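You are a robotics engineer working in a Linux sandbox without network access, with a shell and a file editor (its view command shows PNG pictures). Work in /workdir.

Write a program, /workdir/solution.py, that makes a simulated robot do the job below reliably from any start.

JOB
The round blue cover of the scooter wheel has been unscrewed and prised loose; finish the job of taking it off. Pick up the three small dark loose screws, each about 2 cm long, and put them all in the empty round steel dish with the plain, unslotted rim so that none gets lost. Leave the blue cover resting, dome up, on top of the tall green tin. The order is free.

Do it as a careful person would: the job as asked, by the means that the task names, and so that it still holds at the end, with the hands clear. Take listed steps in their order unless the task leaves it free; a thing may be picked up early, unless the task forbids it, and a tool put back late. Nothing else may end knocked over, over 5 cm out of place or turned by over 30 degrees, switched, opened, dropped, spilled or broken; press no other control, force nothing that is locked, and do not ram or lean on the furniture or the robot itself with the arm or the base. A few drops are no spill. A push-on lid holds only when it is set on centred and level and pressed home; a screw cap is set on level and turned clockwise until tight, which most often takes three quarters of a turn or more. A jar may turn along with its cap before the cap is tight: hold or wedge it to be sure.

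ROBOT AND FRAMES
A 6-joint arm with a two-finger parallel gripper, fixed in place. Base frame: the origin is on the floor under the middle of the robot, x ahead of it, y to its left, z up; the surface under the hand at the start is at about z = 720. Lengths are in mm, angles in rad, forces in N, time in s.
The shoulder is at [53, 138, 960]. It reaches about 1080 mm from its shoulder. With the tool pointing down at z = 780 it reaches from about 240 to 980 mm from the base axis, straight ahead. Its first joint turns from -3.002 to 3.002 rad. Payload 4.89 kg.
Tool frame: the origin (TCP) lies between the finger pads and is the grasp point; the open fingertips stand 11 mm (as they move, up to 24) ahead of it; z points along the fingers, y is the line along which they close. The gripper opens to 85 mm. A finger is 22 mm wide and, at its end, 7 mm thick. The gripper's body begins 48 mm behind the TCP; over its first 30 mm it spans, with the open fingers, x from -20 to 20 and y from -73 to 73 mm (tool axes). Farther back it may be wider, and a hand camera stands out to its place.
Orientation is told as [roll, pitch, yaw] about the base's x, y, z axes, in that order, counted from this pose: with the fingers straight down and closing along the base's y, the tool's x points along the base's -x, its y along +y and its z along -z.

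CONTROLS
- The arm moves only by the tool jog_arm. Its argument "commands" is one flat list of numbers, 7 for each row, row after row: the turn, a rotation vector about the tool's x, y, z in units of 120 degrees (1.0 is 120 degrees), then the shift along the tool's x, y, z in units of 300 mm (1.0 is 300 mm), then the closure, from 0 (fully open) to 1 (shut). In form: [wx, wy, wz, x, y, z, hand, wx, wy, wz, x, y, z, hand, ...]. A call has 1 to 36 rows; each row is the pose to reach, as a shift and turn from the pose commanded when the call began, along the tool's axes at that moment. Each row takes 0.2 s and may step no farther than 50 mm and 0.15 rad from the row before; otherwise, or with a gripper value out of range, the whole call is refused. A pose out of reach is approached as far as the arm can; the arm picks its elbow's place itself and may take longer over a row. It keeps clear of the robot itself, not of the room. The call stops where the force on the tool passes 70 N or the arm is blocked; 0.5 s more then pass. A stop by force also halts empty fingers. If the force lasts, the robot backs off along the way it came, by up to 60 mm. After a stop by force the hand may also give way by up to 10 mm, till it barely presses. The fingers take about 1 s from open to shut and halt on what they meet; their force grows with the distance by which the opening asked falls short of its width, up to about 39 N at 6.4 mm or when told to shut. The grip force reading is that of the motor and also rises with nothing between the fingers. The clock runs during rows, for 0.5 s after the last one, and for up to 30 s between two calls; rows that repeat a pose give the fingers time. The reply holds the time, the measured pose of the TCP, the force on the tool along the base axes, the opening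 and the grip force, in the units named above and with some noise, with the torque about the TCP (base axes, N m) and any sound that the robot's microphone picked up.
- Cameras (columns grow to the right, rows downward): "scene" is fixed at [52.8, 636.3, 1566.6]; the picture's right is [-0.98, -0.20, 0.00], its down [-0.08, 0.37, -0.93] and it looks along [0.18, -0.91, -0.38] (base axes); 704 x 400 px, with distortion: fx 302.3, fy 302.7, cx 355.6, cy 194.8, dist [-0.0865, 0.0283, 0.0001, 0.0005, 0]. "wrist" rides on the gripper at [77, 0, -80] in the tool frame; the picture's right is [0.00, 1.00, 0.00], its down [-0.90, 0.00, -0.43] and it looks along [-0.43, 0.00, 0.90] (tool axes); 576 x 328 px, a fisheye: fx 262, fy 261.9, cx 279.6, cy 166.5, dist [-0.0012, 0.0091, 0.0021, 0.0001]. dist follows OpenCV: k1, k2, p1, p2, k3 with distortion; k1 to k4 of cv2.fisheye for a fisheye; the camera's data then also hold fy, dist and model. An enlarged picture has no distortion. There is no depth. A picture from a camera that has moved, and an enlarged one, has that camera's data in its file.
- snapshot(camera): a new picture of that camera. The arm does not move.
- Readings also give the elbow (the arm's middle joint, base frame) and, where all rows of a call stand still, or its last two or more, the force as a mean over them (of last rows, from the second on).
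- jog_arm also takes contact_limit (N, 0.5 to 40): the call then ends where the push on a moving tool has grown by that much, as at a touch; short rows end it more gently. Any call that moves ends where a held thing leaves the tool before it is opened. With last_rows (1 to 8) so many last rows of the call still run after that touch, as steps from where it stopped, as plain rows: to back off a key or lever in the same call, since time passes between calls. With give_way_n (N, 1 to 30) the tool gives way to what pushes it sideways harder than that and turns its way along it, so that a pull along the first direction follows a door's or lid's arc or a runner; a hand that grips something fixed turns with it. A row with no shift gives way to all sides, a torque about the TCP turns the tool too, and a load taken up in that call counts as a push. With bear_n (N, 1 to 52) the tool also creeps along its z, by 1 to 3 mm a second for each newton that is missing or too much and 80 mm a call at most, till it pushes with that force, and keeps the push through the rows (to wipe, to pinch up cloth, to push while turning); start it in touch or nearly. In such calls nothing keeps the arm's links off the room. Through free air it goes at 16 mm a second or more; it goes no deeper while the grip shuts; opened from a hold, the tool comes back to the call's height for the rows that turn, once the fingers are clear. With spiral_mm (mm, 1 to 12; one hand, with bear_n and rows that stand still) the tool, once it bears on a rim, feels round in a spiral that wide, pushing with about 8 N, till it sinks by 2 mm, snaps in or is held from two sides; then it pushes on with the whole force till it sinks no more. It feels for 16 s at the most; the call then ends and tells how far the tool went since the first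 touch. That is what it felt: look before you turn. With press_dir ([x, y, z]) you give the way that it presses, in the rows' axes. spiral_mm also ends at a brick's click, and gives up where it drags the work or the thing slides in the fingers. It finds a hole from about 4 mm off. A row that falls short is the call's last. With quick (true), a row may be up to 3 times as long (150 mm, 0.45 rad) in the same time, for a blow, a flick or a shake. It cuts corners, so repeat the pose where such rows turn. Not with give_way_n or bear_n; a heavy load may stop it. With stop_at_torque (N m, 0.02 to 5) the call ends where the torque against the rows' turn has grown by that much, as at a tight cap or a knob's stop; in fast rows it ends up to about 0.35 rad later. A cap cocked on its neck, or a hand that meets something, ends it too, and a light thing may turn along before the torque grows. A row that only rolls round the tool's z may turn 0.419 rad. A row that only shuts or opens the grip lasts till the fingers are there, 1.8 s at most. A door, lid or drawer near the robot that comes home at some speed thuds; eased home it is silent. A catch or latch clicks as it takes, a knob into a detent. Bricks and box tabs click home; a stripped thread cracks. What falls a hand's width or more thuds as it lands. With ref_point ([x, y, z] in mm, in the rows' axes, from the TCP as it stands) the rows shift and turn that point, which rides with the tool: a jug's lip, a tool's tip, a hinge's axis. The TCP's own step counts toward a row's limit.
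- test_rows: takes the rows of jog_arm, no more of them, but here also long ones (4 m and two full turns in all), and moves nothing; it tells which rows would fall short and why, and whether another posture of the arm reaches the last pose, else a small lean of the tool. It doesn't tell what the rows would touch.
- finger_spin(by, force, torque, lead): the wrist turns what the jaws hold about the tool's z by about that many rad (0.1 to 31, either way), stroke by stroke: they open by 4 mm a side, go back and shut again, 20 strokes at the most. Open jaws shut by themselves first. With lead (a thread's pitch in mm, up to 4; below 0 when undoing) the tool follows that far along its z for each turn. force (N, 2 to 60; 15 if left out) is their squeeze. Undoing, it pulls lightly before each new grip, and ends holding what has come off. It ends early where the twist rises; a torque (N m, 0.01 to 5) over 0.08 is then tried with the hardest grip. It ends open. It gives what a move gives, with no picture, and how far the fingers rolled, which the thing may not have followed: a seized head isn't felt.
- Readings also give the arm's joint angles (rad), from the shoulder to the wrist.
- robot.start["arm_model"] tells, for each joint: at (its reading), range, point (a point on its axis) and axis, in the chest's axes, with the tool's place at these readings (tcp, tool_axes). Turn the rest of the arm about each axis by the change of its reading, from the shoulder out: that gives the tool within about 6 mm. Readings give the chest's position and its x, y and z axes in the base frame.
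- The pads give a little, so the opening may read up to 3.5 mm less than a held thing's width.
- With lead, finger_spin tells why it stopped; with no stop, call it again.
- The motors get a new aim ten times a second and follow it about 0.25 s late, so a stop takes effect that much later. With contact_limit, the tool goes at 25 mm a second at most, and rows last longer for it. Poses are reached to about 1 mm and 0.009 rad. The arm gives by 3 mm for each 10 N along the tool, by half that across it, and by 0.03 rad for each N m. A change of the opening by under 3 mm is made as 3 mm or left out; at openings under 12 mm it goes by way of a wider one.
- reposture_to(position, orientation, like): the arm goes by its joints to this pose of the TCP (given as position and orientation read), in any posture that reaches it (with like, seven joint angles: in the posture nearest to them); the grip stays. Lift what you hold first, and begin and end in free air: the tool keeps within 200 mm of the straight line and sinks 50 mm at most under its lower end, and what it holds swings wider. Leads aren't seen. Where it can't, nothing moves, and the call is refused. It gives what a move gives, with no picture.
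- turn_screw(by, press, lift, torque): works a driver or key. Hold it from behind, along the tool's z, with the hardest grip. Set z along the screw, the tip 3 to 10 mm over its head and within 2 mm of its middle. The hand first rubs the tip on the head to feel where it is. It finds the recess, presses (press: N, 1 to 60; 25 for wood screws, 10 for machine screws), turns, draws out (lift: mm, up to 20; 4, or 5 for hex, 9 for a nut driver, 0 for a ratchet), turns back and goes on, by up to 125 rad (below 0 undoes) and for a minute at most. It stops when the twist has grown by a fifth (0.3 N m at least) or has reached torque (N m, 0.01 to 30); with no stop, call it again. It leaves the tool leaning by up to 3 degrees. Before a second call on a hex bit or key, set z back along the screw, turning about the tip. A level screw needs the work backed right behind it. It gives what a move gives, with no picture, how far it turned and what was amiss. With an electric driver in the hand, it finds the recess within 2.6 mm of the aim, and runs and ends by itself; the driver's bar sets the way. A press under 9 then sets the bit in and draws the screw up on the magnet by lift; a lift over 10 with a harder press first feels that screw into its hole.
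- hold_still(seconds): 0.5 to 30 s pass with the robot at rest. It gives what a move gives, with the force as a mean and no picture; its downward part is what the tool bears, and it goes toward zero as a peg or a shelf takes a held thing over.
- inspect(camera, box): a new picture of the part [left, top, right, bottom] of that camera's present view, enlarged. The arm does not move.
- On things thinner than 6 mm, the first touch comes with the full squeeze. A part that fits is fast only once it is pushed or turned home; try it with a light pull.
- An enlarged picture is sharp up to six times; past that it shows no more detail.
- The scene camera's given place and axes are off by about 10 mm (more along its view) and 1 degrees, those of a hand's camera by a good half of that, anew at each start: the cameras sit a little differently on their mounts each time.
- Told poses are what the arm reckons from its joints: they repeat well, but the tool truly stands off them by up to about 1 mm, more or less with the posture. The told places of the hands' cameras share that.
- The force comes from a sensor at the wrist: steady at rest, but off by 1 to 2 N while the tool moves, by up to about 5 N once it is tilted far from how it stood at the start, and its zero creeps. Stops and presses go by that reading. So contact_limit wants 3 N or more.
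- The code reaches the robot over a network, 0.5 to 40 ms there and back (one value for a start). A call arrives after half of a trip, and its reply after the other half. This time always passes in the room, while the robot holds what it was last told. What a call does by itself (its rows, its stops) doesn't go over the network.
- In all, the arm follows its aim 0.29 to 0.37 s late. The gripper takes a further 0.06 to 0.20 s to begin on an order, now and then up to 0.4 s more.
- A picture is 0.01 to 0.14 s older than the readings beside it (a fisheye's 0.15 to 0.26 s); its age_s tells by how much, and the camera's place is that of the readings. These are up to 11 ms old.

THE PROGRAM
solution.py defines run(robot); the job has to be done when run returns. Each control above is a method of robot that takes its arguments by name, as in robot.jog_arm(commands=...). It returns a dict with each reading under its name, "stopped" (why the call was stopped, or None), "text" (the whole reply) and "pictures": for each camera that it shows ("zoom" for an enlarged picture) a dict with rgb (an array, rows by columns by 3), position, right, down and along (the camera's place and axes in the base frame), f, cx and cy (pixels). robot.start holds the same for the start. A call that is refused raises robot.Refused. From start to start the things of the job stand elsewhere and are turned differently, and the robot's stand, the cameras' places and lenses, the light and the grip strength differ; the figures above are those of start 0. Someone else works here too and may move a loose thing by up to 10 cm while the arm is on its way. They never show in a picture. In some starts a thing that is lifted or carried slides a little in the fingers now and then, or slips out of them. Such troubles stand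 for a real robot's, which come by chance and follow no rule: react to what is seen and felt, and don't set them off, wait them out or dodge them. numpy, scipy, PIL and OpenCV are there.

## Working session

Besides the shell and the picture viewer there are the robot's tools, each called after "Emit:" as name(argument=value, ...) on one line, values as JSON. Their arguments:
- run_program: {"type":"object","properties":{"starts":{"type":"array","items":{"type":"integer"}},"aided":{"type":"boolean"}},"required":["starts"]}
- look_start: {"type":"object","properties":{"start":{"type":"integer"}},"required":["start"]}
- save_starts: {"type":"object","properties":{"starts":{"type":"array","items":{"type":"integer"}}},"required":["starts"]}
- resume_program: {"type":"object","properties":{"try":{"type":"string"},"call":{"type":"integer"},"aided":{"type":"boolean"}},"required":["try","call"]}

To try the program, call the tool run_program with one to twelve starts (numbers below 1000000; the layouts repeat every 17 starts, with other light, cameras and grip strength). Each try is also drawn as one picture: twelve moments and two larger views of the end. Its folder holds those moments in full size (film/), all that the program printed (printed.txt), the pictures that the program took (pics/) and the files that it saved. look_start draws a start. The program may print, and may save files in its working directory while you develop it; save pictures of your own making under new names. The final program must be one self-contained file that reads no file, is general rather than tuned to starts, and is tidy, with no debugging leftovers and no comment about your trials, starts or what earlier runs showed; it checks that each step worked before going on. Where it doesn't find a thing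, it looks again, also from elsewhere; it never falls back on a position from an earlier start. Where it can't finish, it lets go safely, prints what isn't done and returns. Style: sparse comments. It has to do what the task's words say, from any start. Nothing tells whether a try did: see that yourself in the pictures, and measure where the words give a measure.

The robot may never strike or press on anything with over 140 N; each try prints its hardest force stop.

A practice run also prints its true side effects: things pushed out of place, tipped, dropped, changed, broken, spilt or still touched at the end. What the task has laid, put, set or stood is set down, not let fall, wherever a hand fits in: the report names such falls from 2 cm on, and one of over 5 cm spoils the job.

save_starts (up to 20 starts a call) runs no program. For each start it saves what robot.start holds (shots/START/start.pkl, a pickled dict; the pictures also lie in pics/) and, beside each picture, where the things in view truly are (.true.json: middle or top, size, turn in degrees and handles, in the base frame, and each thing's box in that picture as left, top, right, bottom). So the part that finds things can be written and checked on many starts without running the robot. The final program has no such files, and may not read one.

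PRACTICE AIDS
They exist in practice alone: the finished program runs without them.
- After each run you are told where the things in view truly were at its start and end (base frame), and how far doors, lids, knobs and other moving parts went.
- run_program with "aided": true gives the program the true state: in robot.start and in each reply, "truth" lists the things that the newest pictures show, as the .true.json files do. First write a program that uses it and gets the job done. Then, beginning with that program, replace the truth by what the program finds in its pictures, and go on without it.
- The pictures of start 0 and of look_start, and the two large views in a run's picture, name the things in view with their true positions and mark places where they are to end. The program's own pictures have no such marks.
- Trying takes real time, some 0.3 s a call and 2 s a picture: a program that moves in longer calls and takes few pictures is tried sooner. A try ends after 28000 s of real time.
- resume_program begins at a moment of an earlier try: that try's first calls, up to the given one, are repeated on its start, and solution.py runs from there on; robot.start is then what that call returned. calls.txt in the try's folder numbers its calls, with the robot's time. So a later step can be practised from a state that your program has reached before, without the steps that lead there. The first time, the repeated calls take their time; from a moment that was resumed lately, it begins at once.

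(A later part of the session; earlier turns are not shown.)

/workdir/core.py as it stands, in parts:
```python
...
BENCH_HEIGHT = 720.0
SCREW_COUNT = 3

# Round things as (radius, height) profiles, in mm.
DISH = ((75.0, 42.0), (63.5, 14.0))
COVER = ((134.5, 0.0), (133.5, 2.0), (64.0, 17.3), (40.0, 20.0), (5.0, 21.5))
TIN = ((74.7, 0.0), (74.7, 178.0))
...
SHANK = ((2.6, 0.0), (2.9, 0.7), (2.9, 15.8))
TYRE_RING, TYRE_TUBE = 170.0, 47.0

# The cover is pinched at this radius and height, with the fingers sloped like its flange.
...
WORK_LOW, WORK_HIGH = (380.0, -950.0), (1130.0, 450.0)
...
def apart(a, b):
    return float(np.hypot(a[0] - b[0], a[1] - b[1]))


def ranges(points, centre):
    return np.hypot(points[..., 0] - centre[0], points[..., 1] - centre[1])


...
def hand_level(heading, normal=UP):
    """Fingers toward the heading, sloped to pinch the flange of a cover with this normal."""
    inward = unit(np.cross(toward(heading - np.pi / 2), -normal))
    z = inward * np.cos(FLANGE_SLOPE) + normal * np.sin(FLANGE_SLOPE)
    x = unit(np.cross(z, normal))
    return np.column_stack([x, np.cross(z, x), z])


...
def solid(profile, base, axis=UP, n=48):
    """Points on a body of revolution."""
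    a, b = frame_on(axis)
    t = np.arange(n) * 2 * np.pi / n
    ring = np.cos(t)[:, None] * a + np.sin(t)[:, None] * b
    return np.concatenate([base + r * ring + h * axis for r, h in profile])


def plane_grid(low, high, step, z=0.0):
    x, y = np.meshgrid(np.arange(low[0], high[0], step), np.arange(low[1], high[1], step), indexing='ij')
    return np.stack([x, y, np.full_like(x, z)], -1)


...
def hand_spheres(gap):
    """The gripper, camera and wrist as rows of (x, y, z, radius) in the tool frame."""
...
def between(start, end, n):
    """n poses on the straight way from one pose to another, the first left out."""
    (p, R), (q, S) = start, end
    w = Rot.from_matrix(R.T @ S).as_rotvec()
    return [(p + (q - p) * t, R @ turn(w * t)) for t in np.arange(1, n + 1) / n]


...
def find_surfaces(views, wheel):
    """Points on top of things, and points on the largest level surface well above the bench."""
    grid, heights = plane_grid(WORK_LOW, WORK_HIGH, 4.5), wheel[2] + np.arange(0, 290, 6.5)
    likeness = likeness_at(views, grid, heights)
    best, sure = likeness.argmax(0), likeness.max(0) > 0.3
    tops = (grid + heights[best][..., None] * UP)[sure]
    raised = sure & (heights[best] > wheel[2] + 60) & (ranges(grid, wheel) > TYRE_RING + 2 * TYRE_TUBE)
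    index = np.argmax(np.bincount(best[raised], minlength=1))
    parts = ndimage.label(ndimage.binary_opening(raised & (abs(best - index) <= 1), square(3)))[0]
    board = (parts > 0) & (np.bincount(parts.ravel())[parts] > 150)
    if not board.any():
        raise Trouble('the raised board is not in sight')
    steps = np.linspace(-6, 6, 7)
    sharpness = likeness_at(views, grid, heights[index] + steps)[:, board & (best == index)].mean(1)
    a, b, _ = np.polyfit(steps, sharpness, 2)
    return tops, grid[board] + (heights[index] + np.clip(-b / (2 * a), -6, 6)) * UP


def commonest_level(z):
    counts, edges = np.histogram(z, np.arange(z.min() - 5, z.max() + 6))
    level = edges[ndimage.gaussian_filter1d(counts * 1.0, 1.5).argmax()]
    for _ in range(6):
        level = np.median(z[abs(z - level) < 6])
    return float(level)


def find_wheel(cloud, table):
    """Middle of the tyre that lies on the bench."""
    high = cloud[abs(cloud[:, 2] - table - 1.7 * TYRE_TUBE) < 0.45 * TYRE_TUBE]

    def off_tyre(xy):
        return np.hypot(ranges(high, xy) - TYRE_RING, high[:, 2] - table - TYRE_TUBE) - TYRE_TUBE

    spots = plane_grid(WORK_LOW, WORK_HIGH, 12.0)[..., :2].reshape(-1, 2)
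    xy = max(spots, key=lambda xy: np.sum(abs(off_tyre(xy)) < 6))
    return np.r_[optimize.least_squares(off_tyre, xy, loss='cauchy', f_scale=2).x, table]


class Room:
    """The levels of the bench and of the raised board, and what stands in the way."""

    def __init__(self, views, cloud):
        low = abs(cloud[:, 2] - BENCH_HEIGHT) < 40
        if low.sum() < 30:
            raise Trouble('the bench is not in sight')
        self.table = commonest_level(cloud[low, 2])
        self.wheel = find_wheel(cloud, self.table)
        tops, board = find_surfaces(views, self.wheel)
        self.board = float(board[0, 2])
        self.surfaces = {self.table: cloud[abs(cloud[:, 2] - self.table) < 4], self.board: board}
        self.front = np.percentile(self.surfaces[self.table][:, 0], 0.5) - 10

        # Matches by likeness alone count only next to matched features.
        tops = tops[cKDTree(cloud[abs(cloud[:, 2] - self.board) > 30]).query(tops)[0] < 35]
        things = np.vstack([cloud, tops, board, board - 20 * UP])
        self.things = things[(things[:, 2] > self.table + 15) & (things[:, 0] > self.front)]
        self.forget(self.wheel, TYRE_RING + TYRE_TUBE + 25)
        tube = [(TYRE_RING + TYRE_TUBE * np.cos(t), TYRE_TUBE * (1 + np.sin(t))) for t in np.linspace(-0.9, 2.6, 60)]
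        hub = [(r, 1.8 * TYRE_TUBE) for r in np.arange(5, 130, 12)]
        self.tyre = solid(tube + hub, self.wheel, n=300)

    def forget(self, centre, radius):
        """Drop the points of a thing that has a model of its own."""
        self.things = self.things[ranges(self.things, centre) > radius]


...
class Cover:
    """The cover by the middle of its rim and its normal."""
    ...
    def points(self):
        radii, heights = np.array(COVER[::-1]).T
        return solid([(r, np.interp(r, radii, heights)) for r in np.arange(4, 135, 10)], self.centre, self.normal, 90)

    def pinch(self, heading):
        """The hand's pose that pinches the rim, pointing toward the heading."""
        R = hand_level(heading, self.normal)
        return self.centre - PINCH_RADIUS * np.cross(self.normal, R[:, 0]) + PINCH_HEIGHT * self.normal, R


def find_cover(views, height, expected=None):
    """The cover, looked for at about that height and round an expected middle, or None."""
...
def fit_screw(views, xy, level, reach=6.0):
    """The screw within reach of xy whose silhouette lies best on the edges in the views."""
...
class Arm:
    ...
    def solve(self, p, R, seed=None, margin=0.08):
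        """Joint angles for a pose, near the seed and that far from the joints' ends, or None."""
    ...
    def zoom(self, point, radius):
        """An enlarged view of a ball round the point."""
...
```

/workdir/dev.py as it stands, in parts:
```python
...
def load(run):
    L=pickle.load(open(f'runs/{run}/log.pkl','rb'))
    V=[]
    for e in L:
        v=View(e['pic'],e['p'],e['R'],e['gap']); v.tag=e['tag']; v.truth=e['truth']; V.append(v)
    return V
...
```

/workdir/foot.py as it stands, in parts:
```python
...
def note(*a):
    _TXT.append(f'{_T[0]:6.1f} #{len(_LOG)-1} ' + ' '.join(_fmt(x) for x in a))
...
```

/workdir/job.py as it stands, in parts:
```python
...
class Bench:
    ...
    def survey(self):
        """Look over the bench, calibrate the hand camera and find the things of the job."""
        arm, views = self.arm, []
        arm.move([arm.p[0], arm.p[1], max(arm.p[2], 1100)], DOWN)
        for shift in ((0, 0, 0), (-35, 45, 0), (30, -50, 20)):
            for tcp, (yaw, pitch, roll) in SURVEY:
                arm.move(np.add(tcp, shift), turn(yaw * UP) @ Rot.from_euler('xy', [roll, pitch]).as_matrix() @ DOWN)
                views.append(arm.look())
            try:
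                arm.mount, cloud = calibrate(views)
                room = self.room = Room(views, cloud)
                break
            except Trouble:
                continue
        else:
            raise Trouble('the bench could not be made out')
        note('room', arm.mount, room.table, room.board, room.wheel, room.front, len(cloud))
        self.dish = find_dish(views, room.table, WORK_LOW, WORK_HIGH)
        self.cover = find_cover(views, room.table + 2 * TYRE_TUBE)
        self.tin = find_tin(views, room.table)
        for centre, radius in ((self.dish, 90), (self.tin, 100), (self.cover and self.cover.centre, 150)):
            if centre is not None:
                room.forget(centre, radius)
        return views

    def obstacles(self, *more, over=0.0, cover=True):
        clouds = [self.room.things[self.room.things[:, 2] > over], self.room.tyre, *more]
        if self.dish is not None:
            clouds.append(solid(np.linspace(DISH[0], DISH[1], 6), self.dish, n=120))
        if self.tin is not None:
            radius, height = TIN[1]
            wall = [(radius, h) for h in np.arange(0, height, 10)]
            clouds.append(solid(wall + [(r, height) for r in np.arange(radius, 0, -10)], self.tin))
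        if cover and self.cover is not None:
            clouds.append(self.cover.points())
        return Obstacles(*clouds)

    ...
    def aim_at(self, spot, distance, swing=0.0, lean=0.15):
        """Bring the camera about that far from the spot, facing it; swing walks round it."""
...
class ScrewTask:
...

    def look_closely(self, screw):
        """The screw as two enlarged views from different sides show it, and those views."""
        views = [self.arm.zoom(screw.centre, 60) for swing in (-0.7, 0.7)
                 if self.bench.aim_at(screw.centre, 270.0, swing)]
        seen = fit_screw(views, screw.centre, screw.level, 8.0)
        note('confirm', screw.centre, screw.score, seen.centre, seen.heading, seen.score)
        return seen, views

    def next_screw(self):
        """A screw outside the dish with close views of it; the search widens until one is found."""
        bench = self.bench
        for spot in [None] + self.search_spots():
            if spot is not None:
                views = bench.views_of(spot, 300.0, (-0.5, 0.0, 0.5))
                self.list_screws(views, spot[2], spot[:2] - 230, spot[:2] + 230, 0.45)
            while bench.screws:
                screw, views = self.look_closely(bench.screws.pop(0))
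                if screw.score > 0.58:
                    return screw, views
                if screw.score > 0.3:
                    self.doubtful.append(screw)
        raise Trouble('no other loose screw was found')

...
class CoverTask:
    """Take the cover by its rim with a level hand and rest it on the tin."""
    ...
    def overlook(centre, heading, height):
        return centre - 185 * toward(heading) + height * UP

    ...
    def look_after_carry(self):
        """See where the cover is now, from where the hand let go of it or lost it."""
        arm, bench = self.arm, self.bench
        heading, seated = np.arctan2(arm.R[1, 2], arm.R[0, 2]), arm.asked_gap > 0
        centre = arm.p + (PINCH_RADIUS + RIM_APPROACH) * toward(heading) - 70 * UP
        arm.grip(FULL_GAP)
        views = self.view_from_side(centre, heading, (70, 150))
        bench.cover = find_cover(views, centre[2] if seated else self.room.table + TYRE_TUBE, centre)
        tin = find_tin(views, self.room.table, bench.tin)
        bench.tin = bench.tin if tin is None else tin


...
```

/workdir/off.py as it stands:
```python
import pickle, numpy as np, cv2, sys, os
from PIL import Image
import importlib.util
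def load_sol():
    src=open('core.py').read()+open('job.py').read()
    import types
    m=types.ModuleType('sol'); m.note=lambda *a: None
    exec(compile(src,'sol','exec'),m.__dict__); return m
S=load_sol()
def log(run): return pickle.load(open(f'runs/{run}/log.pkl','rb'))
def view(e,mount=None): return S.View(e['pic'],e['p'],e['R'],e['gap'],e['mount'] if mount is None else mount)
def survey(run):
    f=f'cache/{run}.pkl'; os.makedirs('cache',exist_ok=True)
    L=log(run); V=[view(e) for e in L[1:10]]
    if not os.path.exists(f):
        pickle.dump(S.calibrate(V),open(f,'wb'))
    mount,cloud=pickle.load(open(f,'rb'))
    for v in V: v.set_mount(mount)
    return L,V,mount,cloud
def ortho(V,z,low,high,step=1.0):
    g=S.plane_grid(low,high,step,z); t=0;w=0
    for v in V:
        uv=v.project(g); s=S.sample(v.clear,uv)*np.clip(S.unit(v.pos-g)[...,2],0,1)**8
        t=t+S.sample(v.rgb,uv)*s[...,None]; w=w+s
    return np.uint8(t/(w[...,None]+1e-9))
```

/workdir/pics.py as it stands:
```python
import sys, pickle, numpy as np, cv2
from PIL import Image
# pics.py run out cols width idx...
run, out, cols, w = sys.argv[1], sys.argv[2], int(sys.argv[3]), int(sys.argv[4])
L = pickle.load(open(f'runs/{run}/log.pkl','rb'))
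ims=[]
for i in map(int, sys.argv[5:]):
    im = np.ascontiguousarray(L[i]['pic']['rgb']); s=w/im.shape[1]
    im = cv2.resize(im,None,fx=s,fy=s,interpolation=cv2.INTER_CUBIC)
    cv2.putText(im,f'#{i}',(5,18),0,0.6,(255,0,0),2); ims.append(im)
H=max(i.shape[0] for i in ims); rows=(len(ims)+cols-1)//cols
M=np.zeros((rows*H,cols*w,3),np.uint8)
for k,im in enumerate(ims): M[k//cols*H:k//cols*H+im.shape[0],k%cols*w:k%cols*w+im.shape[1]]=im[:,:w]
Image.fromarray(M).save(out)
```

```bash
cd /workdir && cut -c1-200 runs/014_start18/notes.txt
```

```text
  25.4 #9 room [-5.1 -2.2 14.0 0.0 0.0 -0.0] 719.37 849.85 [610.7 -344.2 719.4] 470.14 1721
  25.4 #9 dish [570.0 54.0] 0.93
  25.4 #9 blue [501.6 -288.6 812.8 -2.9 1.3] (628, 5, 9)
  25.4 #9 green [512.9 -727.8] (291, 3, 9)
  25.4 #9 screws 849.85 (([901.2 49.1], 0.73), ([860.0 136.5], 0.67), ([864.0 186.3], 0.66), ([992.0 -59.5], 0.50))
  62.1 #11 confirm [901.2 49.1 859.9] 0.73 [900.2 49.4 859.9] None 0.91
  62.1 #11 grasp [900.2 49.4 878.8] [0.000 0.000 -1.000] [-0.055 0.999 0.000] (27.98, 11.00) inf 97.24
  66.7 #12 hover 0.91
  72.0 #12 closed [900.2 49.1 859.9] None 0.91 [0.450 -0.350 0.447] 11.20
  73.7 #12 release [600.5 53.7 763.4] [0.000 0.000 -1.000] 19.82
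  79.0 #13 dish [572.0 52.0] 0.91
  82.2 #13 set down True [0.235 -0.370 0.782] 11.20
  89.3 #14 dish [570.0 52.0] 0.90
  90.7 #15 screws 733.37 (([601.0 54.5], 0.80))
  90.7 #15 stored 1 1
  98.6 #17 confirm [860.0 136.5 859.9] 0.67 [859.5 136.2 859.9] None 0.87
  98.6 #17 grasp [859.5 136.2 878.8] [0.000 0.000 -1.000] [-0.157 0.988 0.000] (27.85, 11.00) inf 22.14
 103.2 #18 hover 0.90
 108.5 #18 closed [859.5 136.2 859.9] None 0.88 [-0.300 0.100 0.047] 11.50
 110.2 #18 release [560.4 80.7 763.0] [0.000 0.000 -1.000] 15.26
 112.4 #18 SOUND heard: thud
 112.4 #18 short [560.4 80.7 873.0] [699.9 106.4 892.0] stopped in row 6: the held thing left the tool; the commanded pose is now the measured one
 116.8 #19 dish [570.0 52.0] 0.90
 118.2 #20 screws 733.37 (([601.6 54.3], 0.85))
 118.2 #20 stored 1 1
 126.4 #22 confirm [864.0 186.3 859.9] 0.66 [863.2 186.4 859.9] None 0.84
 126.4 #22 grasp [863.2 186.4 878.8] [0.000 0.000 -1.000] [-0.930 0.368 0.000] (27.16, 11.00) 86.38 10.17
 130.4 #23 hover 0.85
 135.7 #23 closed [863.0 186.4 859.9] None 0.81 [-0.050 -0.550 -0.053] 11.50
 137.4 #23 release [560.2 80.3 762.9] [0.000 0.000 -1.000] 15.78
 146.3 #24 dish [568.0 54.0] 0.48
 149.7 #24 set down True [0.277 0.239 -0.327] 11.50
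 156.6 #25 dish [570.0 52.0] 0.90
 158.0 #26 screws 733.37 (([601.6 54.5], 0.85), ([560.4 81.7], 0.84))
 158.0 #26 stored 2 2
 166.3 #29 screws 719.37 (([654.0 105.6], 0.65), ([476.9 17.5], 0.51))
 179.1 #31 confirm [654.0 105.6 724.0] 0.65 [654.1 105.7 724.0] 3.22 0.56
 186.6 #33 confirm [476.9 17.5 724.0] 0.51 [472.4 15.4 724.0] 3.22 0.24
 194.5 #36 screws 849.85 (([990.8 -59.9], 0.49), ([964.0 -142.1], 0.49))
 207.6 #38 confirm [990.8 -59.9 854.5] 0.49 [987.5 -56.6 854.5] 0.86 0.35
 215.0 #40 confirm [964.0 -142.1 854.5] 0.49 [961.5 -140.6 854.5] 4.04 0.35
 222.8 #43 screws 849.85 (([907.6 -315.5], 0.47))
 235.0 #45 confirm [907.6 -315.5 854.5] 0.47 [906.2 -315.1 854.5] 1.65 0.47
 243.6 #48 screws 719.37 ()
 255.7 #51 screws 719.37 ()
 266.8 #54 screws 719.37 ()
 279.4 #57 screws 719.37 ()
 291.9 #60 screws 719.37 ()
 306.1 #63 screws 719.37 (([434.9 -109.0], 0.46), ([420.4 -53.2], 0.45))
 315.9 #65 confirm [434.9 -109.0 724.0] 0.46 [437.1 -102.6 724.0] 4.53 0.19
 322.9 #67 confirm [420.4 -53.2 724.0] 0.45 [416.2 -61.2 724.0] 4.38 0.15
 331.0 #70 screws 719.37 ()
 341.3 #73 screws 719.37 ()
 352.5 #76 screws 719.37 ()
 366.3 #79 screws 719.37 ()
 375.5 #82 screws 719.37 ()
 375.5 #82 result [-11.3 439.2 93.4] -77.55 0.03
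 375.5 #82 headings ((-1.52, -1.00), (-2.46, -0.95), (-4.85, -0.90))
 394.8 #84 blue [500.9 -289.8 812.4 -2.9 1.9] (321, 2, 2)
 394.8 #84 headings ((-1.66, -1.00), (-2.99, -0.95), (-5.31, -0.90))
 404.8 #84 at rim -1.00 [0.257 0.213 0.420]
 407.0 #84 pinched 4.30
 411.8 #85 held [511.4 -726.8 942.5] [-0.007 0.017 1.000] 4.30
 411.8 #85 green [511.7 -729.0] (0, 0, 1)
 414.5 #86 held [513.2 -597.1 935.4] [-0.010 -0.001 1.000] 4.30
 414.5 #86 green [510.5 -730.5] (154, 1, 1)
 417.2 #87 held [510.7 -730.9 935.5] [0.001 0.003 1.000] 4.30
 417.2 #87 green [511.6 -728.9] (154, 1, 1)
 420.8 #87 short [450.6 -635.4 892.7] [450.0 -635.4 897.4] stopped in row 6: the force on the tool changed by as much as was asked; the commanded pose now lies on the ro
 420.8 #87 seated [510.3 -729.8 894.8] 4.30
 431.5 #89 blue [515.8 -732.6 891.2 4.9 -3.3] (355, 2, 2)
 431.5 #89 green [511.0 -729.2] (149, 2, 2)
 431.5 #89 result [4.7 -3.4 171.8] 0.84 0.06
 431.5 #89 cpu 111.39
```

```bash
cd /workdir && cat > t10.py <<'E'
from off import *
import types
def room_of(run):
    f=f'cache/{run}_room.pkl'
    L,V,mount,cloud=survey(run)
    if not os.path.exists(f):
        pickle.dump(S.Room(V,cloud).__dict__,open(f,'wb'))
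    r=S.Room.__new__(S.Room); r.__dict__=pickle.load(open(f,'rb'))
    return L,V,cloud,r
if __name__=='__main__':
  for run in sys.argv[1:]:
    L,V,cloud,room=room_of(run)
    cover=S.find_cover(V,room.table+94); room.forget(cover.centre,150)
    print(run,room.wheel,cover.centre)
    top = S.plane_grid((room.front, cover.centre[1] - 450), cover.centre + 450, 8.0, room.table).reshape(-1,3)
    for h in (-1.2,-1.1,-1.0,-0.9,-0.8,-0.6,-0.4):
        p,R=cover.pinch(h); sp=S.hand_spheres(20.); out=[]
        for name,c in (('things',room.things),('tyre',room.tyre),('top',top)):
            T=S.cKDTree(c); C=np.array([q+sp[:,:3]@R.T for q,_ in S.between((p-54*R[:,2],R),(p,R),5)])
            d,i=T.query(C); d=d-sp[:,3]; k=np.unravel_index(d.argmin(),d.shape)
            out.append(f'{name} {d[k]:.1f} sph{sp[k[1]].round()} at {c[i[k]].round()}')
        print(h,' | '.join(out))
E
python3 t10.py 014_start17 014_start14; python3 pics.py 014_start18 v/a.png 3 500 27 28 29 30 31
```

```text
014_start17 [ 608.38207742 -344.87480734  719.53561208] [ 500.73999322 -289.73300027  813.58675842]
-1.2 things 42.7 sph[   0.    0. -130.   43.] at [461. -23. 739.] | tyre -2.1 sph[ 8. 14. 20.  4.] at [ 463. -208.  803.] | top 35.4 sph[  0.  33. -68.  22.] at [ 449. -116.  720.]
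-1.1 things 62.5 sph[   0.    0. -130.   43.] at [461. -23. 739.] | tyre -3.2 sph[-8. 14. 20.  4.] at [ 466. -205.  803.] | top 40.6 sph[  0.  33. -68.  22.] at [ 449. -132.  720.]
-1.0 things 84.0 sph[   0.    0. -130.   43.] at [461. -23. 739.] | tyre -1.7 sph[-8. 14. 20.  4.] at [ 458. -210.  801.] | top 48.7 sph[  0.  33. -68.  22.] at [ 449. -140.  720.]
-0.9 things 105.8 sph[  0.   0. -95.  43.] at [461. -23. 739.] | tyre 0.2 sph[-8. 14. 20.  4.] at [ 453. -216.  801.] | top 57.9 sph[  0.  28. -42.  18.] at [ 449. -172.  720.]
-0.8 things 127.1 sph[  0.   0. -95.  43.] at [461. -23. 739.] | tyre 1.7 sph[-8. 14. 20.  4.] at [ 446. -222.  799.] | top 64.8 sph[  0.  28. -42.  18.] at [ 449. -180.  720.]
-0.6 things 166.7 sph[  0.   0. -95.  43.] at [461. -23. 739.] | tyre 4.0 sph[-8. 14. 20.  4.] at [ 435. -235.  797.] | top 77.6 sph[  0.  22. -23.  14.] at [ 449. -212.  720.]
-0.4 things 205.5 sph[  0.   0. -95.  43.] at [461. -23. 739.] | tyre 4.5 sph[ 0. 14. 20.  4.] at [ 422. -257.  797.] | top 84.4 sph[-8. 14. 20.  4.] at [ 449. -244.  720.]
014_start14 [ 619.94036341 -368.71766757  720.43812243] [ 548.33526202 -341.60090017  815.06693678]
-1.2 things 133.7 sph[   0.    0. -165.   43.] at [596.  -5. 740.] | tyre -14.8 sph[  0.  28. -42.  18.] at [ 491. -199.  786.] | top 33.5 sph[  0.  33. -68.  22.] at [ 485. -136.  720.]
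-1.1 things 161.3 sph[   0.    0. -130.   43.] at [596.  -5. 740.] | tyre -16.7 sph[  0.  28. -42.  18.] at [ 480. -207.  783.] | top 37.2 sph[  0.  33. -68.  22.] at [ 485. -184.  720.]
-1.0 things 187.5 sph[   0.    0. -130.   43.] at [596.  -5. 740.] | tyre -14.0 sph[  0.  28. -42.  18.] at [ 470. -216.  783.] | top 43.0 sph[  0.  33. -68.  22.] at [ 485. -192.  720.]
-0.9 things 211.8 sph[   0.    0. -130.   43.] at [596.  -5. 740.] | tyre -11.2 sph[  0.  22. -23.  14.] at [ 460. -231.  791.] | top 51.1 sph[  0.  33. -68.  22.] at [ 485. -200.  720.]
-0.8 things 233.9 sph[  0.   0. -95.  43.] at [596.  -5. 740.] | tyre -9.5 sph[  0.  22. -23.  14.] at [ 451. -241.  788.] | top 58.5 sph[  0.  28. -42.  18.] at [ 485. -232.  720.]
-0.6 things 274.0 sph[  0.   0. -95.  43.] at [596.  -5. 740.] | tyre -11.3 sph[  0.  22. -23.  14.] at [ 439. -264.  793.] | top 70.7 sph[  0.  28. -42.  18.] at [ 485. -256.  720.]
-0.4 things 313.0 sph[  0.   0. -95.  43.] at [596.  -5. 740.] | tyre -11.7 sph[  0.  22. -23.  14.] at [ 424. -291.  791.] | top 79.0 sph[  0.  22. -23.  14.] at [ 485. -288.  720.]
```

View /workdir/v/a.png

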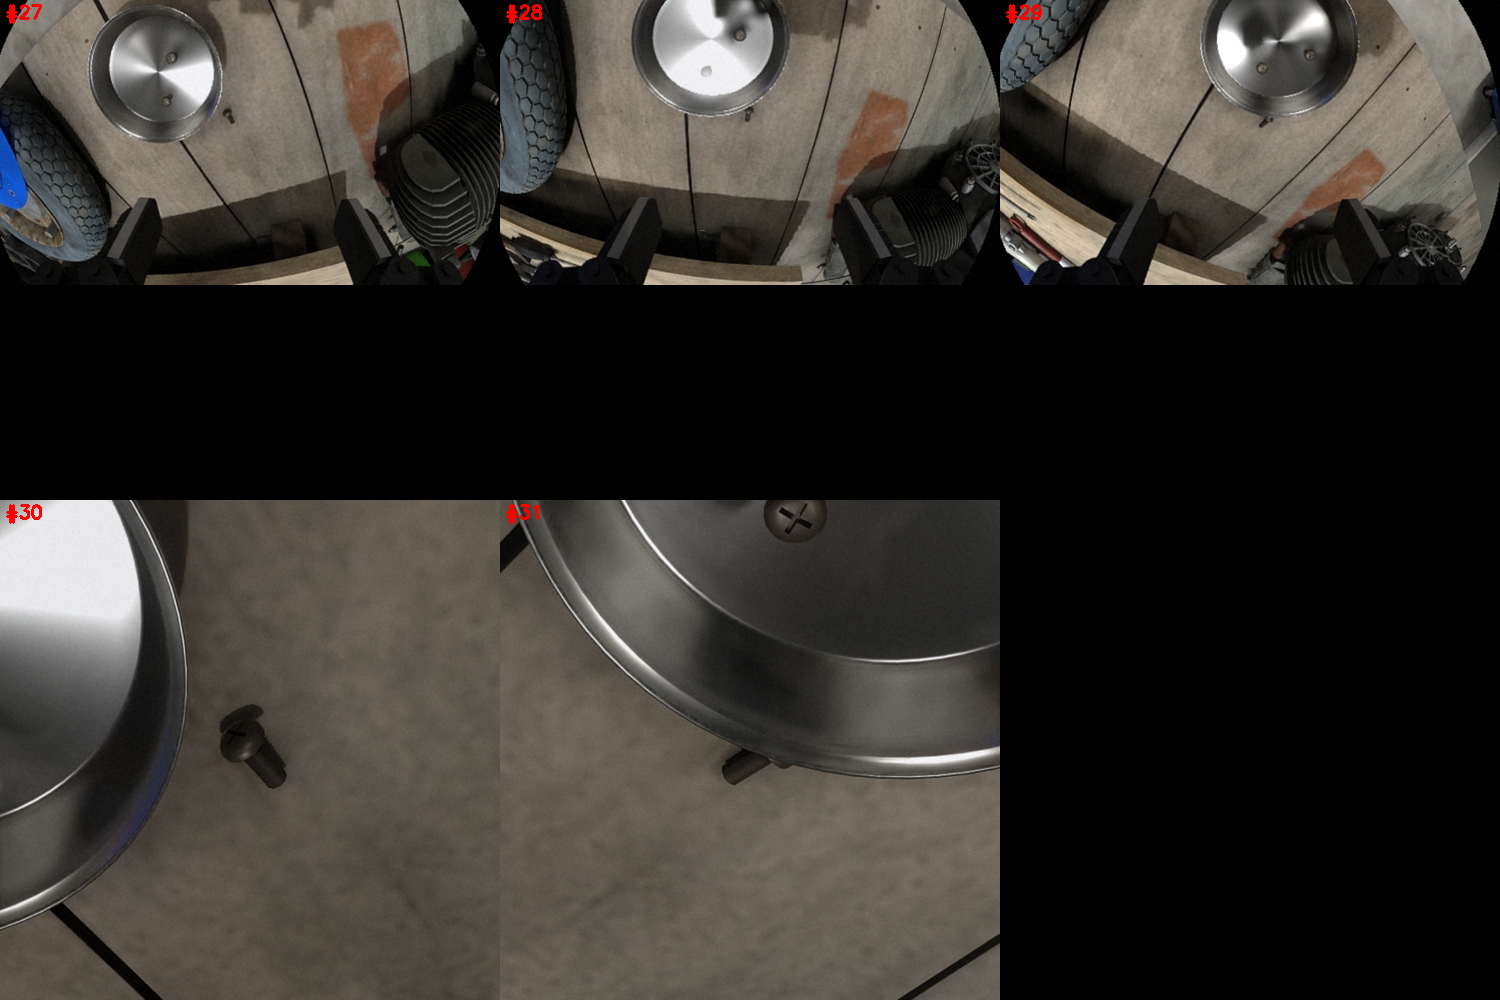

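```bash
cd /workdir && cat > t11.py <<'E'
from t10 import *
W={'014_start17':(620,-350),'014_start14':(670,-400),'014_start22':(670,-350),'014_start13':(620,-300)}
ims=[]
for run,w in W.items():
    L,V,mount,cloud=survey(run)
    r=S.ranges(cloud,w); c=cloud[r<280]; r=r[r<280]
    a=np.arctan2(c[:,1]-w[1],c[:,0]-w[0])
    im=np.full((300,840,3),255,np.uint8)
    for ri,z,ai in zip(r,c[:,2],a):
        col=cv2.applyColorMap(np.uint8([[(ai+np.pi)/2/np.pi*255]]),cv2.COLORMAP_JET)[0,0][::-1].tolist()
        cv2.circle(im,(int(ri*2),int(290-(z-715)*2)),1,col,-1)
    cv2.circle(im,(340,290-52*2),94,(0,0,0),1)
    o=ortho(V,800,(w[0]-300,w[1]-300),(w[0]+300,w[1]+300),2.0).copy()
    for p,ai in zip(c,a):
        col=cv2.applyColorMap(np.uint8([[(ai+np.pi)/2/np.pi*255]]),cv2.COLORMAP_JET)[0,0][::-1].tolist()
        cv2.circle(o,(int((p[1]-w[1]+300)/2),int((p[0]-w[0]+300)/2)),1,col,-1)
    cv2.circle(o,(150,150),108,(255,255,255),1)
    ims.append(np.hstack([im,o[:300,:300]]))
Image.fromarray(np.vstack(ims)).save('v/a.png')
E
python3 t11.py
```

```text
(no output)
```

View /workdir/v/a.png

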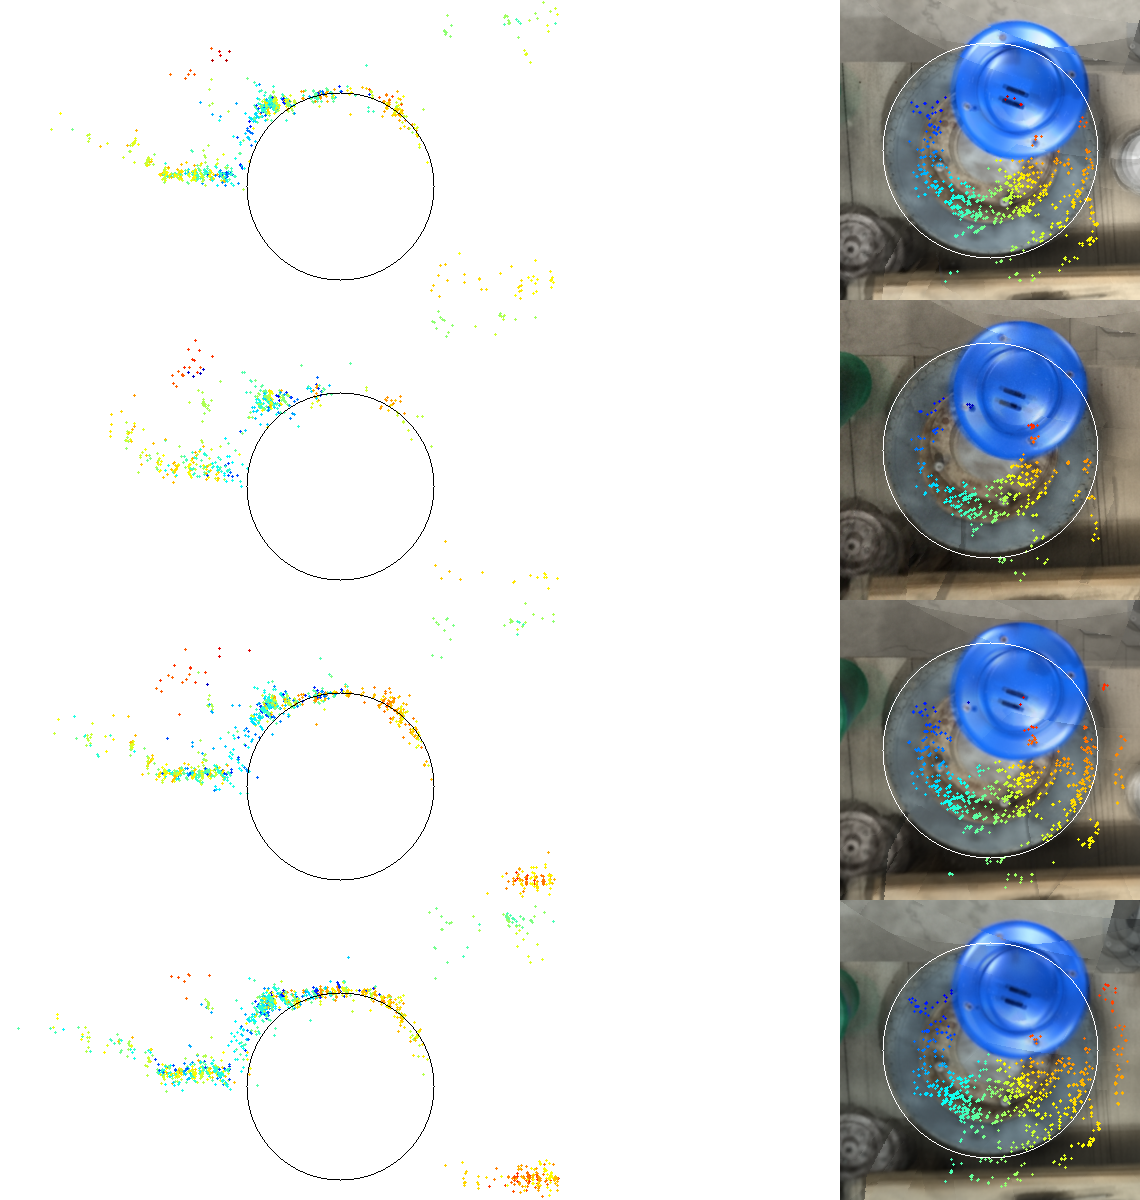

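```bash
cd /workdir && python3 - <<'E'
s=open('core.py').read()
s=s.replace('''TYRE_RING, TYRE_TUBE = 170.0, 47.0
''','''WHEEL = ((0, 88), (30, 79), (67, 67), (79, 53), (117, 53), (125, 75), (132, 88), (155, 92), (172, 94), (187, 91),
         (198, 85), (210, 71), (217, 47), (208, 18))
WHEEL_RADIUS, WHEEL_HEIGHT = 217.0, 94.0
''')
s=s.replace('''def plane_grid(low, high, step, z=0.0):''','''def densely(profile, step):
    """The profile with points about a step apart."""
    corners = np.array(profile, float)
    return np.vstack([np.linspace(a, b, int(np.linalg.norm(b - a) / step) + 2) for a, b in zip(corners, corners[1:])])


def plane_grid(low, high, step, z=0.0):''')
old=s[s.index("def find_wheel(cloud, table):"):s.index("class Room:")]
new='''def find_wheel(cloud, table):
    """Middle of the wheel that lies on the bench."""
    high = cloud[(cloud[:, 2] > table + 40) & (cloud[:, 2] < table + WHEEL_HEIGHT + 8)]
    section = cKDTree(densely(WHEEL, 0.5))

    def misfit(xy):
        off = section.query(np.column_stack([ranges(high, xy), high[:, 2] - table]), distance_upper_bound=20)[0]
        return -np.sum(1 / (1 + (off / 4) ** 2))

    xy = min(plane_grid(WORK_LOW, WORK_HIGH, 15.0)[..., :2].reshape(-1, 2), key=misfit)
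    return np.r_[optimize.minimize(misfit, xy, method='Nelder-Mead').x, table]


'''
s=s.replace(old,new)
s=s.replace("ranges(grid, wheel) > TYRE_RING + 2 * TYRE_TUBE)","ranges(grid, wheel) > WHEEL_RADIUS + 55)")
old=s[s.index("        self.forget(self.wheel, TYRE_RING"):s.index("    def forget(self")]
new='''        self.forget(self.wheel, WHEEL_RADIUS + 25)
        self.tyre = solid(densely(WHEEL, 4.0), self.wheel, n=300)

'''
s=s.replace(old,new)
s=s.replace('''        radii, heights = np.array(COVER[::-1]).T
        return solid([(r, np.interp(r, radii, heights)) for r in np.arange(4, 135, 10)], self.centre, self.normal, 90)
''','''        return solid(densely(COVER, 10.0), self.centre, self.normal, 90)
''')
open('core.py','w').write(s)

s=open('job.py').read()
s=s.replace("table + 2 * TYRE_TUBE","table + WHEEL_HEIGHT").replace("self.room.table + TYRE_TUBE","self.room.table + WHEEL_HEIGHT / 2")
s=s.replace("solid(np.linspace(DISH[0], DISH[1], 6), self.dish, n=120)","solid(densely(DISH, 6.0), self.dish, n=120)")
s=s.replace('''            radius, height = TIN[1]
            wall = [(radius, h) for h in np.arange(0, height, 10)]
            clouds.append(solid(wall + [(r, height) for r in np.arange(radius, 0, -10)], self.tin))
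''','''            clouds.append(solid(densely(TIN + ((0, TIN[1][1]),), 10.0), self.tin))
''')
old=s[s.index("    def look_closely(self, screw):"):s.index("    def next_screw(self):")]
new='''    def look_closely(self, screw):
        """The screw as two enlarged views from different sides show it, and those views."""
        def fit(*views):
            return fit_screw(views, screw.centre, screw.level, 8.0)

        def zooms(*stands):
            return [self.arm.zoom(screw.centre, 60) for swing, lean in stands
                    if self.bench.aim_at(screw.centre, 270.0, swing, lean)]

        views = zooms((-0.7, 0.15), (0.7, 0.15))
        seen = fit(*views)
        if 0.3 < seen.score < SURE_SCORE:
            # Something may hide a part of it.
            views += zooms((1.5, 0.0), (0.0, -0.35), (-1.5, 0.0))
            views = sorted(views, key=lambda view: fit(view).score)[-2:]
            seen = fit(*views)
        note('confirm', screw.centre, screw.score, seen.centre, seen.heading, seen.score)
        return seen, views

'''
s=s.replace(old,new)
s=s.replace("if screw.score > 0.58:","if screw.score > SURE_SCORE:")
open('job.py','w').write(s)
s=open('core.py').read()
s=s.replace("SCREW_COUNT = 3\n","SCREW_COUNT = 3\nSURE_SCORE = 0.58\n")
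open('core.py','w').write(s)
E
grep -n "TYRE" core.py job.py
cat > t12.py <<'E'
from off import *
import glob,time
from multiprocessing import Pool
def f(run):
    L,V,mount,cloud=survey(run)
    table=S.commonest_level(cloud[abs(cloud[:,2]-720)<40,2]); t=time.time()
    w=S.find_wheel(cloud,table)
    return f'{run} {w.round(1)} {time.time()-t:.1f}'
if __name__=='__main__':
    runs=[os.path.basename(f)[:-4] for f in sorted(glob.glob('cache/0*start*[0-9].pkl'))]
    for l in Pool(2).map(f,runs): print(l)
E
python3 t12.py; rm cache/*_room.pkl; python3 t10.py 014_start17 014_start14 | cut -d'|' -f1,2
```

```text
006_start0 [ 621.  -350.   719.9] 2.1
007_start1 [ 620.2 -349.5  720.6] 1.4
007_start2 [ 620.6 -348.8  719.7] 1.8
007_start3 [ 620.8 -400.5  720.3] 1.2
007_start4 [ 620. -349.  722.] 1.6
007_start5 [ 670.5 -348.6  719.6] 1.7
007_start6 [ 617.9 -398.6  720.9] 1.2
007_start7 [ 669.8 -399.4  719.9] 1.7
007_start8 [ 670.6 -351.   720.8] 2.2
008_start10 [ 670.8 -399.7  719.6] 1.1
008_start11 [ 619.8 -299.2  718.6] 2.1
008_start12 [ 619.7 -350.5  719.5] 1.9
008_start13 [ 620.3 -298.8  720.9] 2.4
008_start14 [ 667.2 -397.5  720. ] 1.4
008_start15 [ 620.9 -299.1  720.6] 2.8
008_start16 [ 620.9 -348.9  719. ] 1.5
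008_start4 [ 619.5 -349.8  721. ] 2.5
008_start7 [ 669.5 -399.2  719.6] 1.8
008_start9 [ 572.7 -400.7  720.3] 1.5
014_start13 [ 620.1 -299.6  720.6] 3.0
014_start14 [ 669.5 -396.7  720.4] 1.0
014_start17 [ 620.7 -349.4  719.5] 2.9
014_start22 [ 671.1 -350.   719.7] 2.2
014_start17 [ 620.71885523 -349.38653129  719.53561208] [ 500.73999322 -289.73300027  813.58675842]
-1.2 things 42.7 sph[   0.    0. -130.   43.] at [461. -23. 739.] | tyre 2.5 sph[-8. 14. 20.  4.] at [ 479. -204.  799.] 
-1.1 things 62.5 sph[   0.    0. -130.   43.] at [461. -23. 739.] | tyre 5.5 sph[-8. 14. 20.  4.] at [ 471. -209.  796.] 
-1.0 things 84.0 sph[   0.    0. -130.   43.] at [461. -23. 739.] | tyre 8.1 sph[-8. 14. 20.  4.] at [ 465. -215.  796.] 
-0.9 things 105.8 sph[  0.   0. -95.  43.] at [461. -23. 739.] | tyre 10.3 sph[-8. 14. 20.  4.] at [ 458. -220.  793.] 
-0.8 things 127.1 sph[  0.   0. -95.  43.] at [461. -23. 739.] | tyre 12.2 sph[-8. 14. 20.  4.] at [ 453. -227.  793.] 
-0.6 things 166.7 sph[  0.   0. -95.  43.] at [461. -23. 739.] | tyre 14.8 sph[-8. 14. 20.  4.] at [ 441. -241.  791.] 
-0.4 things 205.5 sph[  0.   0. -95.  43.] at [461. -23. 739.] | tyre 15.4 sph[ 8. 14. 20.  4.] at [ 427. -268.  791.] 
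014_start14 [ 669.51217954 -396.69990711  720.43812243] [ 548.33526202 -341.60090017  815.06693678]
-1.2 things 133.7 sph[   0.    0. -165.   43.] at [596.  -5. 740.] | tyre 1.3 sph[-8. 14. 20.  4.] at [ 526. -256.  803.] 
-1.1 things 161.3 sph[   0.    0. -130.   43.] at [596.  -5. 740.] | tyre 4.3 sph[-8. 14. 20.  4.] at [ 519. -261.  800.] 
-1.0 things 187.5 sph[   0.    0. -130.   43.] at [596.  -5. 740.] | tyre 7.0 sph[-8. 14. 20.  4.] at [ 511. -266.  797.] 
-0.9 things 211.8 sph[   0.    0. -130.   43.] at [596.  -5. 740.] | tyre 9.5 sph[-8. 14. 20.  4.] at [ 506. -273.  797.] 
-0.8 things 233.9 sph[  0.   0. -95.  43.] at [596.  -5. 740.] | tyre 11.4 sph[-8. 14. 20.  4.] at [ 499. -278.  794.] 
-0.6 things 274.0 sph[  0.   0. -95.  43.] at [596.  -5. 740.] | tyre 14.4 sph[-8. 14. 20.  4.] at [ 488. -292.  791.] 
-0.4 things 313.0 sph[  0.   0. -95.  43.] at [596.  -5. 740.] | tyre 15.4 sph[ 0. 14. 20.  4.] at [ 478. -311.  791.] 
```

```bash
cd /workdir && cat > t13.py <<'E'
from off import *
import types
st=pickle.load(open('shots/0/start.pkl','rb')) if os.path.exists('shots/0/start.pkl') else None
rob=types.SimpleNamespace(start=st); st.setdefault('stopped',None)
arm=S.Arm(rob)
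print(arm.lowest,arm.highest)
for c in [(450,-240),(450,-290),(450,-340),(500,-240),(500,-290),(500,-340),(550,-240),(550,-290),(550,-340)]:
    cov=S.Cover(np.r_[c,813.],np.r_[-.029,.019,1]); row=[];row2=[]
    for h in np.arange(-1.5,-0.3,0.1):
        R=S.hand_level(h); ok=''
        for hh in (207,170,85):
            q=arm.solve(S.CoverTask.overlook(cov.centre,h,hh),R,S.SIDE_POSTURE)
            ok+='-' if q is None else 'o'
        p,R=cov.pinch(h); q=arm.solve(p-54*R[:,2],R,S.SIDE_POSTURE,0.06)
        row.append(f"{h:.1f}:{ok}{'----' if q is None else format(q[3],'.2f')}")
    print(c,' '.join(row))
E
ls shots | head -30; python3 t13.py; grep -h refused runs/014_*/notes.txt | head
```

```text
0
1
10
11
12
13
14
15
16
2
3
4
5
6
7
8
9
[-2.96706 -1.65806  0.       0.03491 -1.15192 -2.96706 -3.05433] [2.96706 1.95477 0.      2.86234 4.76475 2.96706 3.05433]
(450, -240) -1.5:------- -1.4:------- -1.3:------- -1.2:ooo2.57 -1.1:ooo2.67 -1.0:oo-2.77 -0.9:o------ -0.8:------- -0.7:------- -0.6:------- -0.5:------- -0.4:-------
(450, -290) -1.5:------- -1.4:---2.43 -1.3:ooo2.51 -1.2:ooo2.61 -1.1:ooo2.71 -1.0:o------ -0.9:------- -0.8:------- -0.7:------- -0.6:------- -0.5:------- -0.4:-------
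(450, -340) -1.5:---2.34 -1.4:ooo2.43 -1.3:ooo2.53 -1.2:ooo2.64 -1.1:oo-2.74 -1.0:o------ -0.9:------- -0.8:------- -0.7:------- -0.6:------- -0.5:------- -0.4:oo-----
(500, -240) -1.5:------- -1.4:------- -1.3:---2.37 -1.2:ooo2.45 -1.1:ooo2.54 -1.0:ooo2.65 -0.9:oo-2.75 -0.8:o------ -0.7:------- -0.6:------- -0.5:------- -0.4:-------
(500, -290) -1.5:------- -1.4:---2.30 -1.3:ooo2.38 -1.2:ooo2.48 -1.1:ooo2.58 -1.0:ooo2.69 -0.9:oo-2.79 -0.8:o------ -0.7:------- -0.6:------- -0.5:------- -0.4:-------
(500, -340) -1.5:---2.21 -1.4:ooo2.30 -1.3:ooo2.40 -1.2:ooo2.50 -1.1:ooo2.60 -1.0:ooo2.70 -0.9:oo-2.79 -0.8:o------ -0.7:------- -0.6:------- -0.5:------- -0.4:-------
(550, -240) -1.5:------- -1.4:------- -1.3:---2.24 -1.2:ooo2.32 -1.1:ooo2.42 -1.0:ooo2.52 -0.9:ooo2.62 -0.8:oo-2.72 -0.7:o------ -0.6:------- -0.5:------- -0.4:-------
(550, -290) -1.5:------- -1.4:---2.17 -1.3:ooo2.25 -1.2:ooo2.35 -1.1:ooo2.45 -1.0:ooo2.55 -0.9:ooo2.65 -0.8:oo-2.74 -0.7:o------ -0.6:o------ -0.5:------- -0.4:-------
(550, -340) -1.5:---2.08 -1.4:ooo2.16 -1.3:ooo2.26 -1.2:ooo2.36 -1.1:ooo2.46 -1.0:ooo2.56 -0.9:ooo2.65 -0.8:oo-2.72 -0.7:oo-2.77 -0.6:o--2.80 -0.5:o--2.79 -0.4:o--2.76
 184.7 #32 refused it found no way there; nothing moved
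 186.5 #32 refused it found no way there; nothing moved
 188.4 #32 refused it found no way there; nothing moved
 190.2 #32 refused it found no way there; nothing moved
 172.8 #27 refused it found no way there; nothing moved
 174.7 #27 refused it found no way there; nothing moved
 187.1 #32 refused it found no way there; nothing moved
 188.9 #32 refused it found no way there; nothing moved
```

```bash
cd /workdir && python3 pics.py 014_start18 v/a.png 3 576 85 86 87 88 89; grep -E "green|held|seated|blue|result" runs/014_start{13,21,22,24,25}/notes.txt | cut -c1-140
```

```text
runs/014_start13/notes.txt:  25.0 #9 blue [500.4 -238.6 814.9 -2.5 1.6] (671, 7, 9)
runs/014_start13/notes.txt:  25.0 #9 green [527.7 -646.3] (349, 4, 9)
runs/014_start13/notes.txt: 119.4 #19 short [696.7 144.2 763.8] [696.5 144.6 763.3] stopped in row 5: the held thing left the tool; the comm
runs/014_start13/notes.txt: 147.1 #24 short [681.8 133.5 914.4] [783.3 152.4 913.5] stopped in row 5: the held thing left the tool; the comm
runs/014_start13/notes.txt: 212.4 #38 result [-27.3 407.6 94.2] -76.76 0.03
runs/014_start13/notes.txt: 225.8 #40 blue [500.2 -238.2 812.5 -3.0 1.9] (304, 2, 2)
runs/014_start13/notes.txt: 244.3 #41 held [527.7 -644.6 944.6] [-0.014 0.025 1.000] 4.30
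runs/014_start13/notes.txt: 244.3 #41 green [528.4 -647.0] (138, 1, 1)
runs/014_start13/notes.txt: 248.0 #41 seated [527.7 -645.8 890.4] 4.30
runs/014_start13/notes.txt: 257.7 #43 blue [528.4 -646.9 890.2 -0.9 0.0] (340, 2, 2)
runs/014_start13/notes.txt: 257.7 #43 green [526.7 -645.8] (140, 2, 2)
runs/014_start13/notes.txt: 257.7 #43 result [1.8 -1.1 169.6] -1.43 0.01
runs/014_start21/notes.txt:  25.3 #9 blue [501.4 -289.6 813.4 -2.4 1.4] (634, 6, 9)
runs/014_start21/notes.txt:  25.3 #9 green [508.3 -671.2] (353, 4, 9)
runs/014_start21/notes.txt: 166.7 #27 result [-6.9 381.6 93.3] -77.75 0.03
runs/014_start21/notes.txt: 180.1 #29 blue [501.1 -288.9 812.6 -2.6 1.9] (286, 2, 2)
runs/014_start21/notes.txt: 197.4 #30 held [507.1 -669.2 945.8] [-0.024 0.032 0.999] 4.40
runs/014_start21/notes.txt: 197.4 #30 green [507.6 -672.0] (169, 1, 1)
runs/014_start21/notes.txt: 201.1 #30 seated [507.4 -672.6 892.9] 4.40
runs/014_start21/notes.txt: 211.7 #32 blue [507.6 -672.6 890.4 -1.8 -3.9] (325, 2, 2)
runs/014_start21/notes.txt: 211.7 #32 green [506.9 -671.8] (145, 2, 2)
runs/014_start21/notes.txt: 211.7 #32 result [0.7 -0.7 170.2] -0.75 0.04
runs/014_start22/notes.txt:  24.8 #9 blue [550.5 -290.0 813.4 -2.4 1.8] (818, 7, 9)
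runs/014_start22/notes.txt:  24.8 #9 green [568.8 -685.7] (343, 4, 9)
runs/014_start22/notes.txt: 184.9 #33 result [-18.3 395.7 93.7] -77.29 0.03
runs/014_start22/notes.txt: 196.7 #35 blue [550.5 -288.8 813.0 -3.0 1.7] (296, 2, 2)
runs/014_start22/notes.txt: 213.7 #36 held [568.9 -683.4 944.6] [-0.021 0.023 1.000] 4.40
runs/014_start22/notes.txt: 213.7 #36 green [570.0 -685.5] (146, 1, 1)
runs/014_start22/notes.txt: 217.2 #36 seated [569.6 -686.0 893.3] 4.40
runs/014_start22/notes.txt: 227.5 #38 blue [569.1 -686.4 890.6 1.3 -4.5] (341, 2, 2)
runs/014_start22/notes.txt: 227.5 #38 green [568.2 -684.8] (149, 2, 2)
runs/014_start22/notes.txt: 227.5 #38 result [0.8 -1.6 170.9] -0.10 0.05
runs/014_start24/notes.txt:  26.1 #9 blue [550.0 -339.2 813.6 -2.2 2.3] (784, 7, 9)
runs/014_start24/notes.txt:  26.1 #9 green [578.1 -715.3] (297, 4, 9)
runs/014_start24/notes.txt: 165.8 #27 result [-28.1 376.1 94.7] -76.35 0.03
runs/014_start24/notes.txt: 177.8 #29 blue [550.2 -339.1 813.3 -3.1 1.7] (327, 2, 2)
runs/014_start24/notes.txt: 194.6 #30 held [578.2 -713.9 943.8] [-0.026 0.027 0.999] 4.40
runs/014_start24/notes.txt: 194.6 #30 green [578.0 -714.7] (182, 1, 1)
runs/014_start24/notes.txt: 198.3 #30 seated [578.4 -714.8 890.2] 4.40
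runs/014_start24/notes.txt: 208.7 #32 blue [578.1 -714.3 891.0 -0.6 0.6] (347, 2, 2)
runs/014_start24/notes.txt: 208.7 #32 green [578.6 -715.0] (185, 2, 2)
runs/014_start24/notes.txt: 208.7 #32 result [-0.5 0.7 172.0] 0.99 0.01
runs/014_start25/notes.txt:  24.9 #9 blue [549.4 -290.4 814.5 -2.0 1.5] (821, 7, 9)
runs/014_start25/notes.txt:  24.9 #9 green [553.4 -713.6] (282, 3, 9)
runs/014_start25/notes.txt: 148.6 #24 short [767.7 46.0 809.3] [767.9 46.0 809.8] stopped in row 4: the held thing left the tool; the comman
runs/014_start25/notes.txt: 155.4 #26 result [-4.0 423.3 93.9] -77.07 0.03
runs/014_start25/notes.txt: 168.4 #28 blue [549.3 -289.2 811.5 -2.4 1.6] (325, 2, 2)
runs/014_start25/notes.txt: 185.8 #29 held [554.6 -711.8 944.1] [-0.018 0.018 1.000] 4.30
runs/014_start25/notes.txt: 185.8 #29 green [556.4 -714.9] (130, 1, 1)
runs/014_start25/notes.txt: 189.3 #29 seated [554.8 -714.7 895.0] 4.30
runs/014_start25/notes.txt: 199.7 #31 blue [559.1 -721.0 890.5 4.6 -6.1] (348, 2, 2)
runs/014_start25/notes.txt: 199.7 #31 green [551.8 -711.9] (130, 2, 2)
runs/014_start25/notes.txt: 199.7 #31 result [7.4 -9.1 170.0] -1.04 0.08
```

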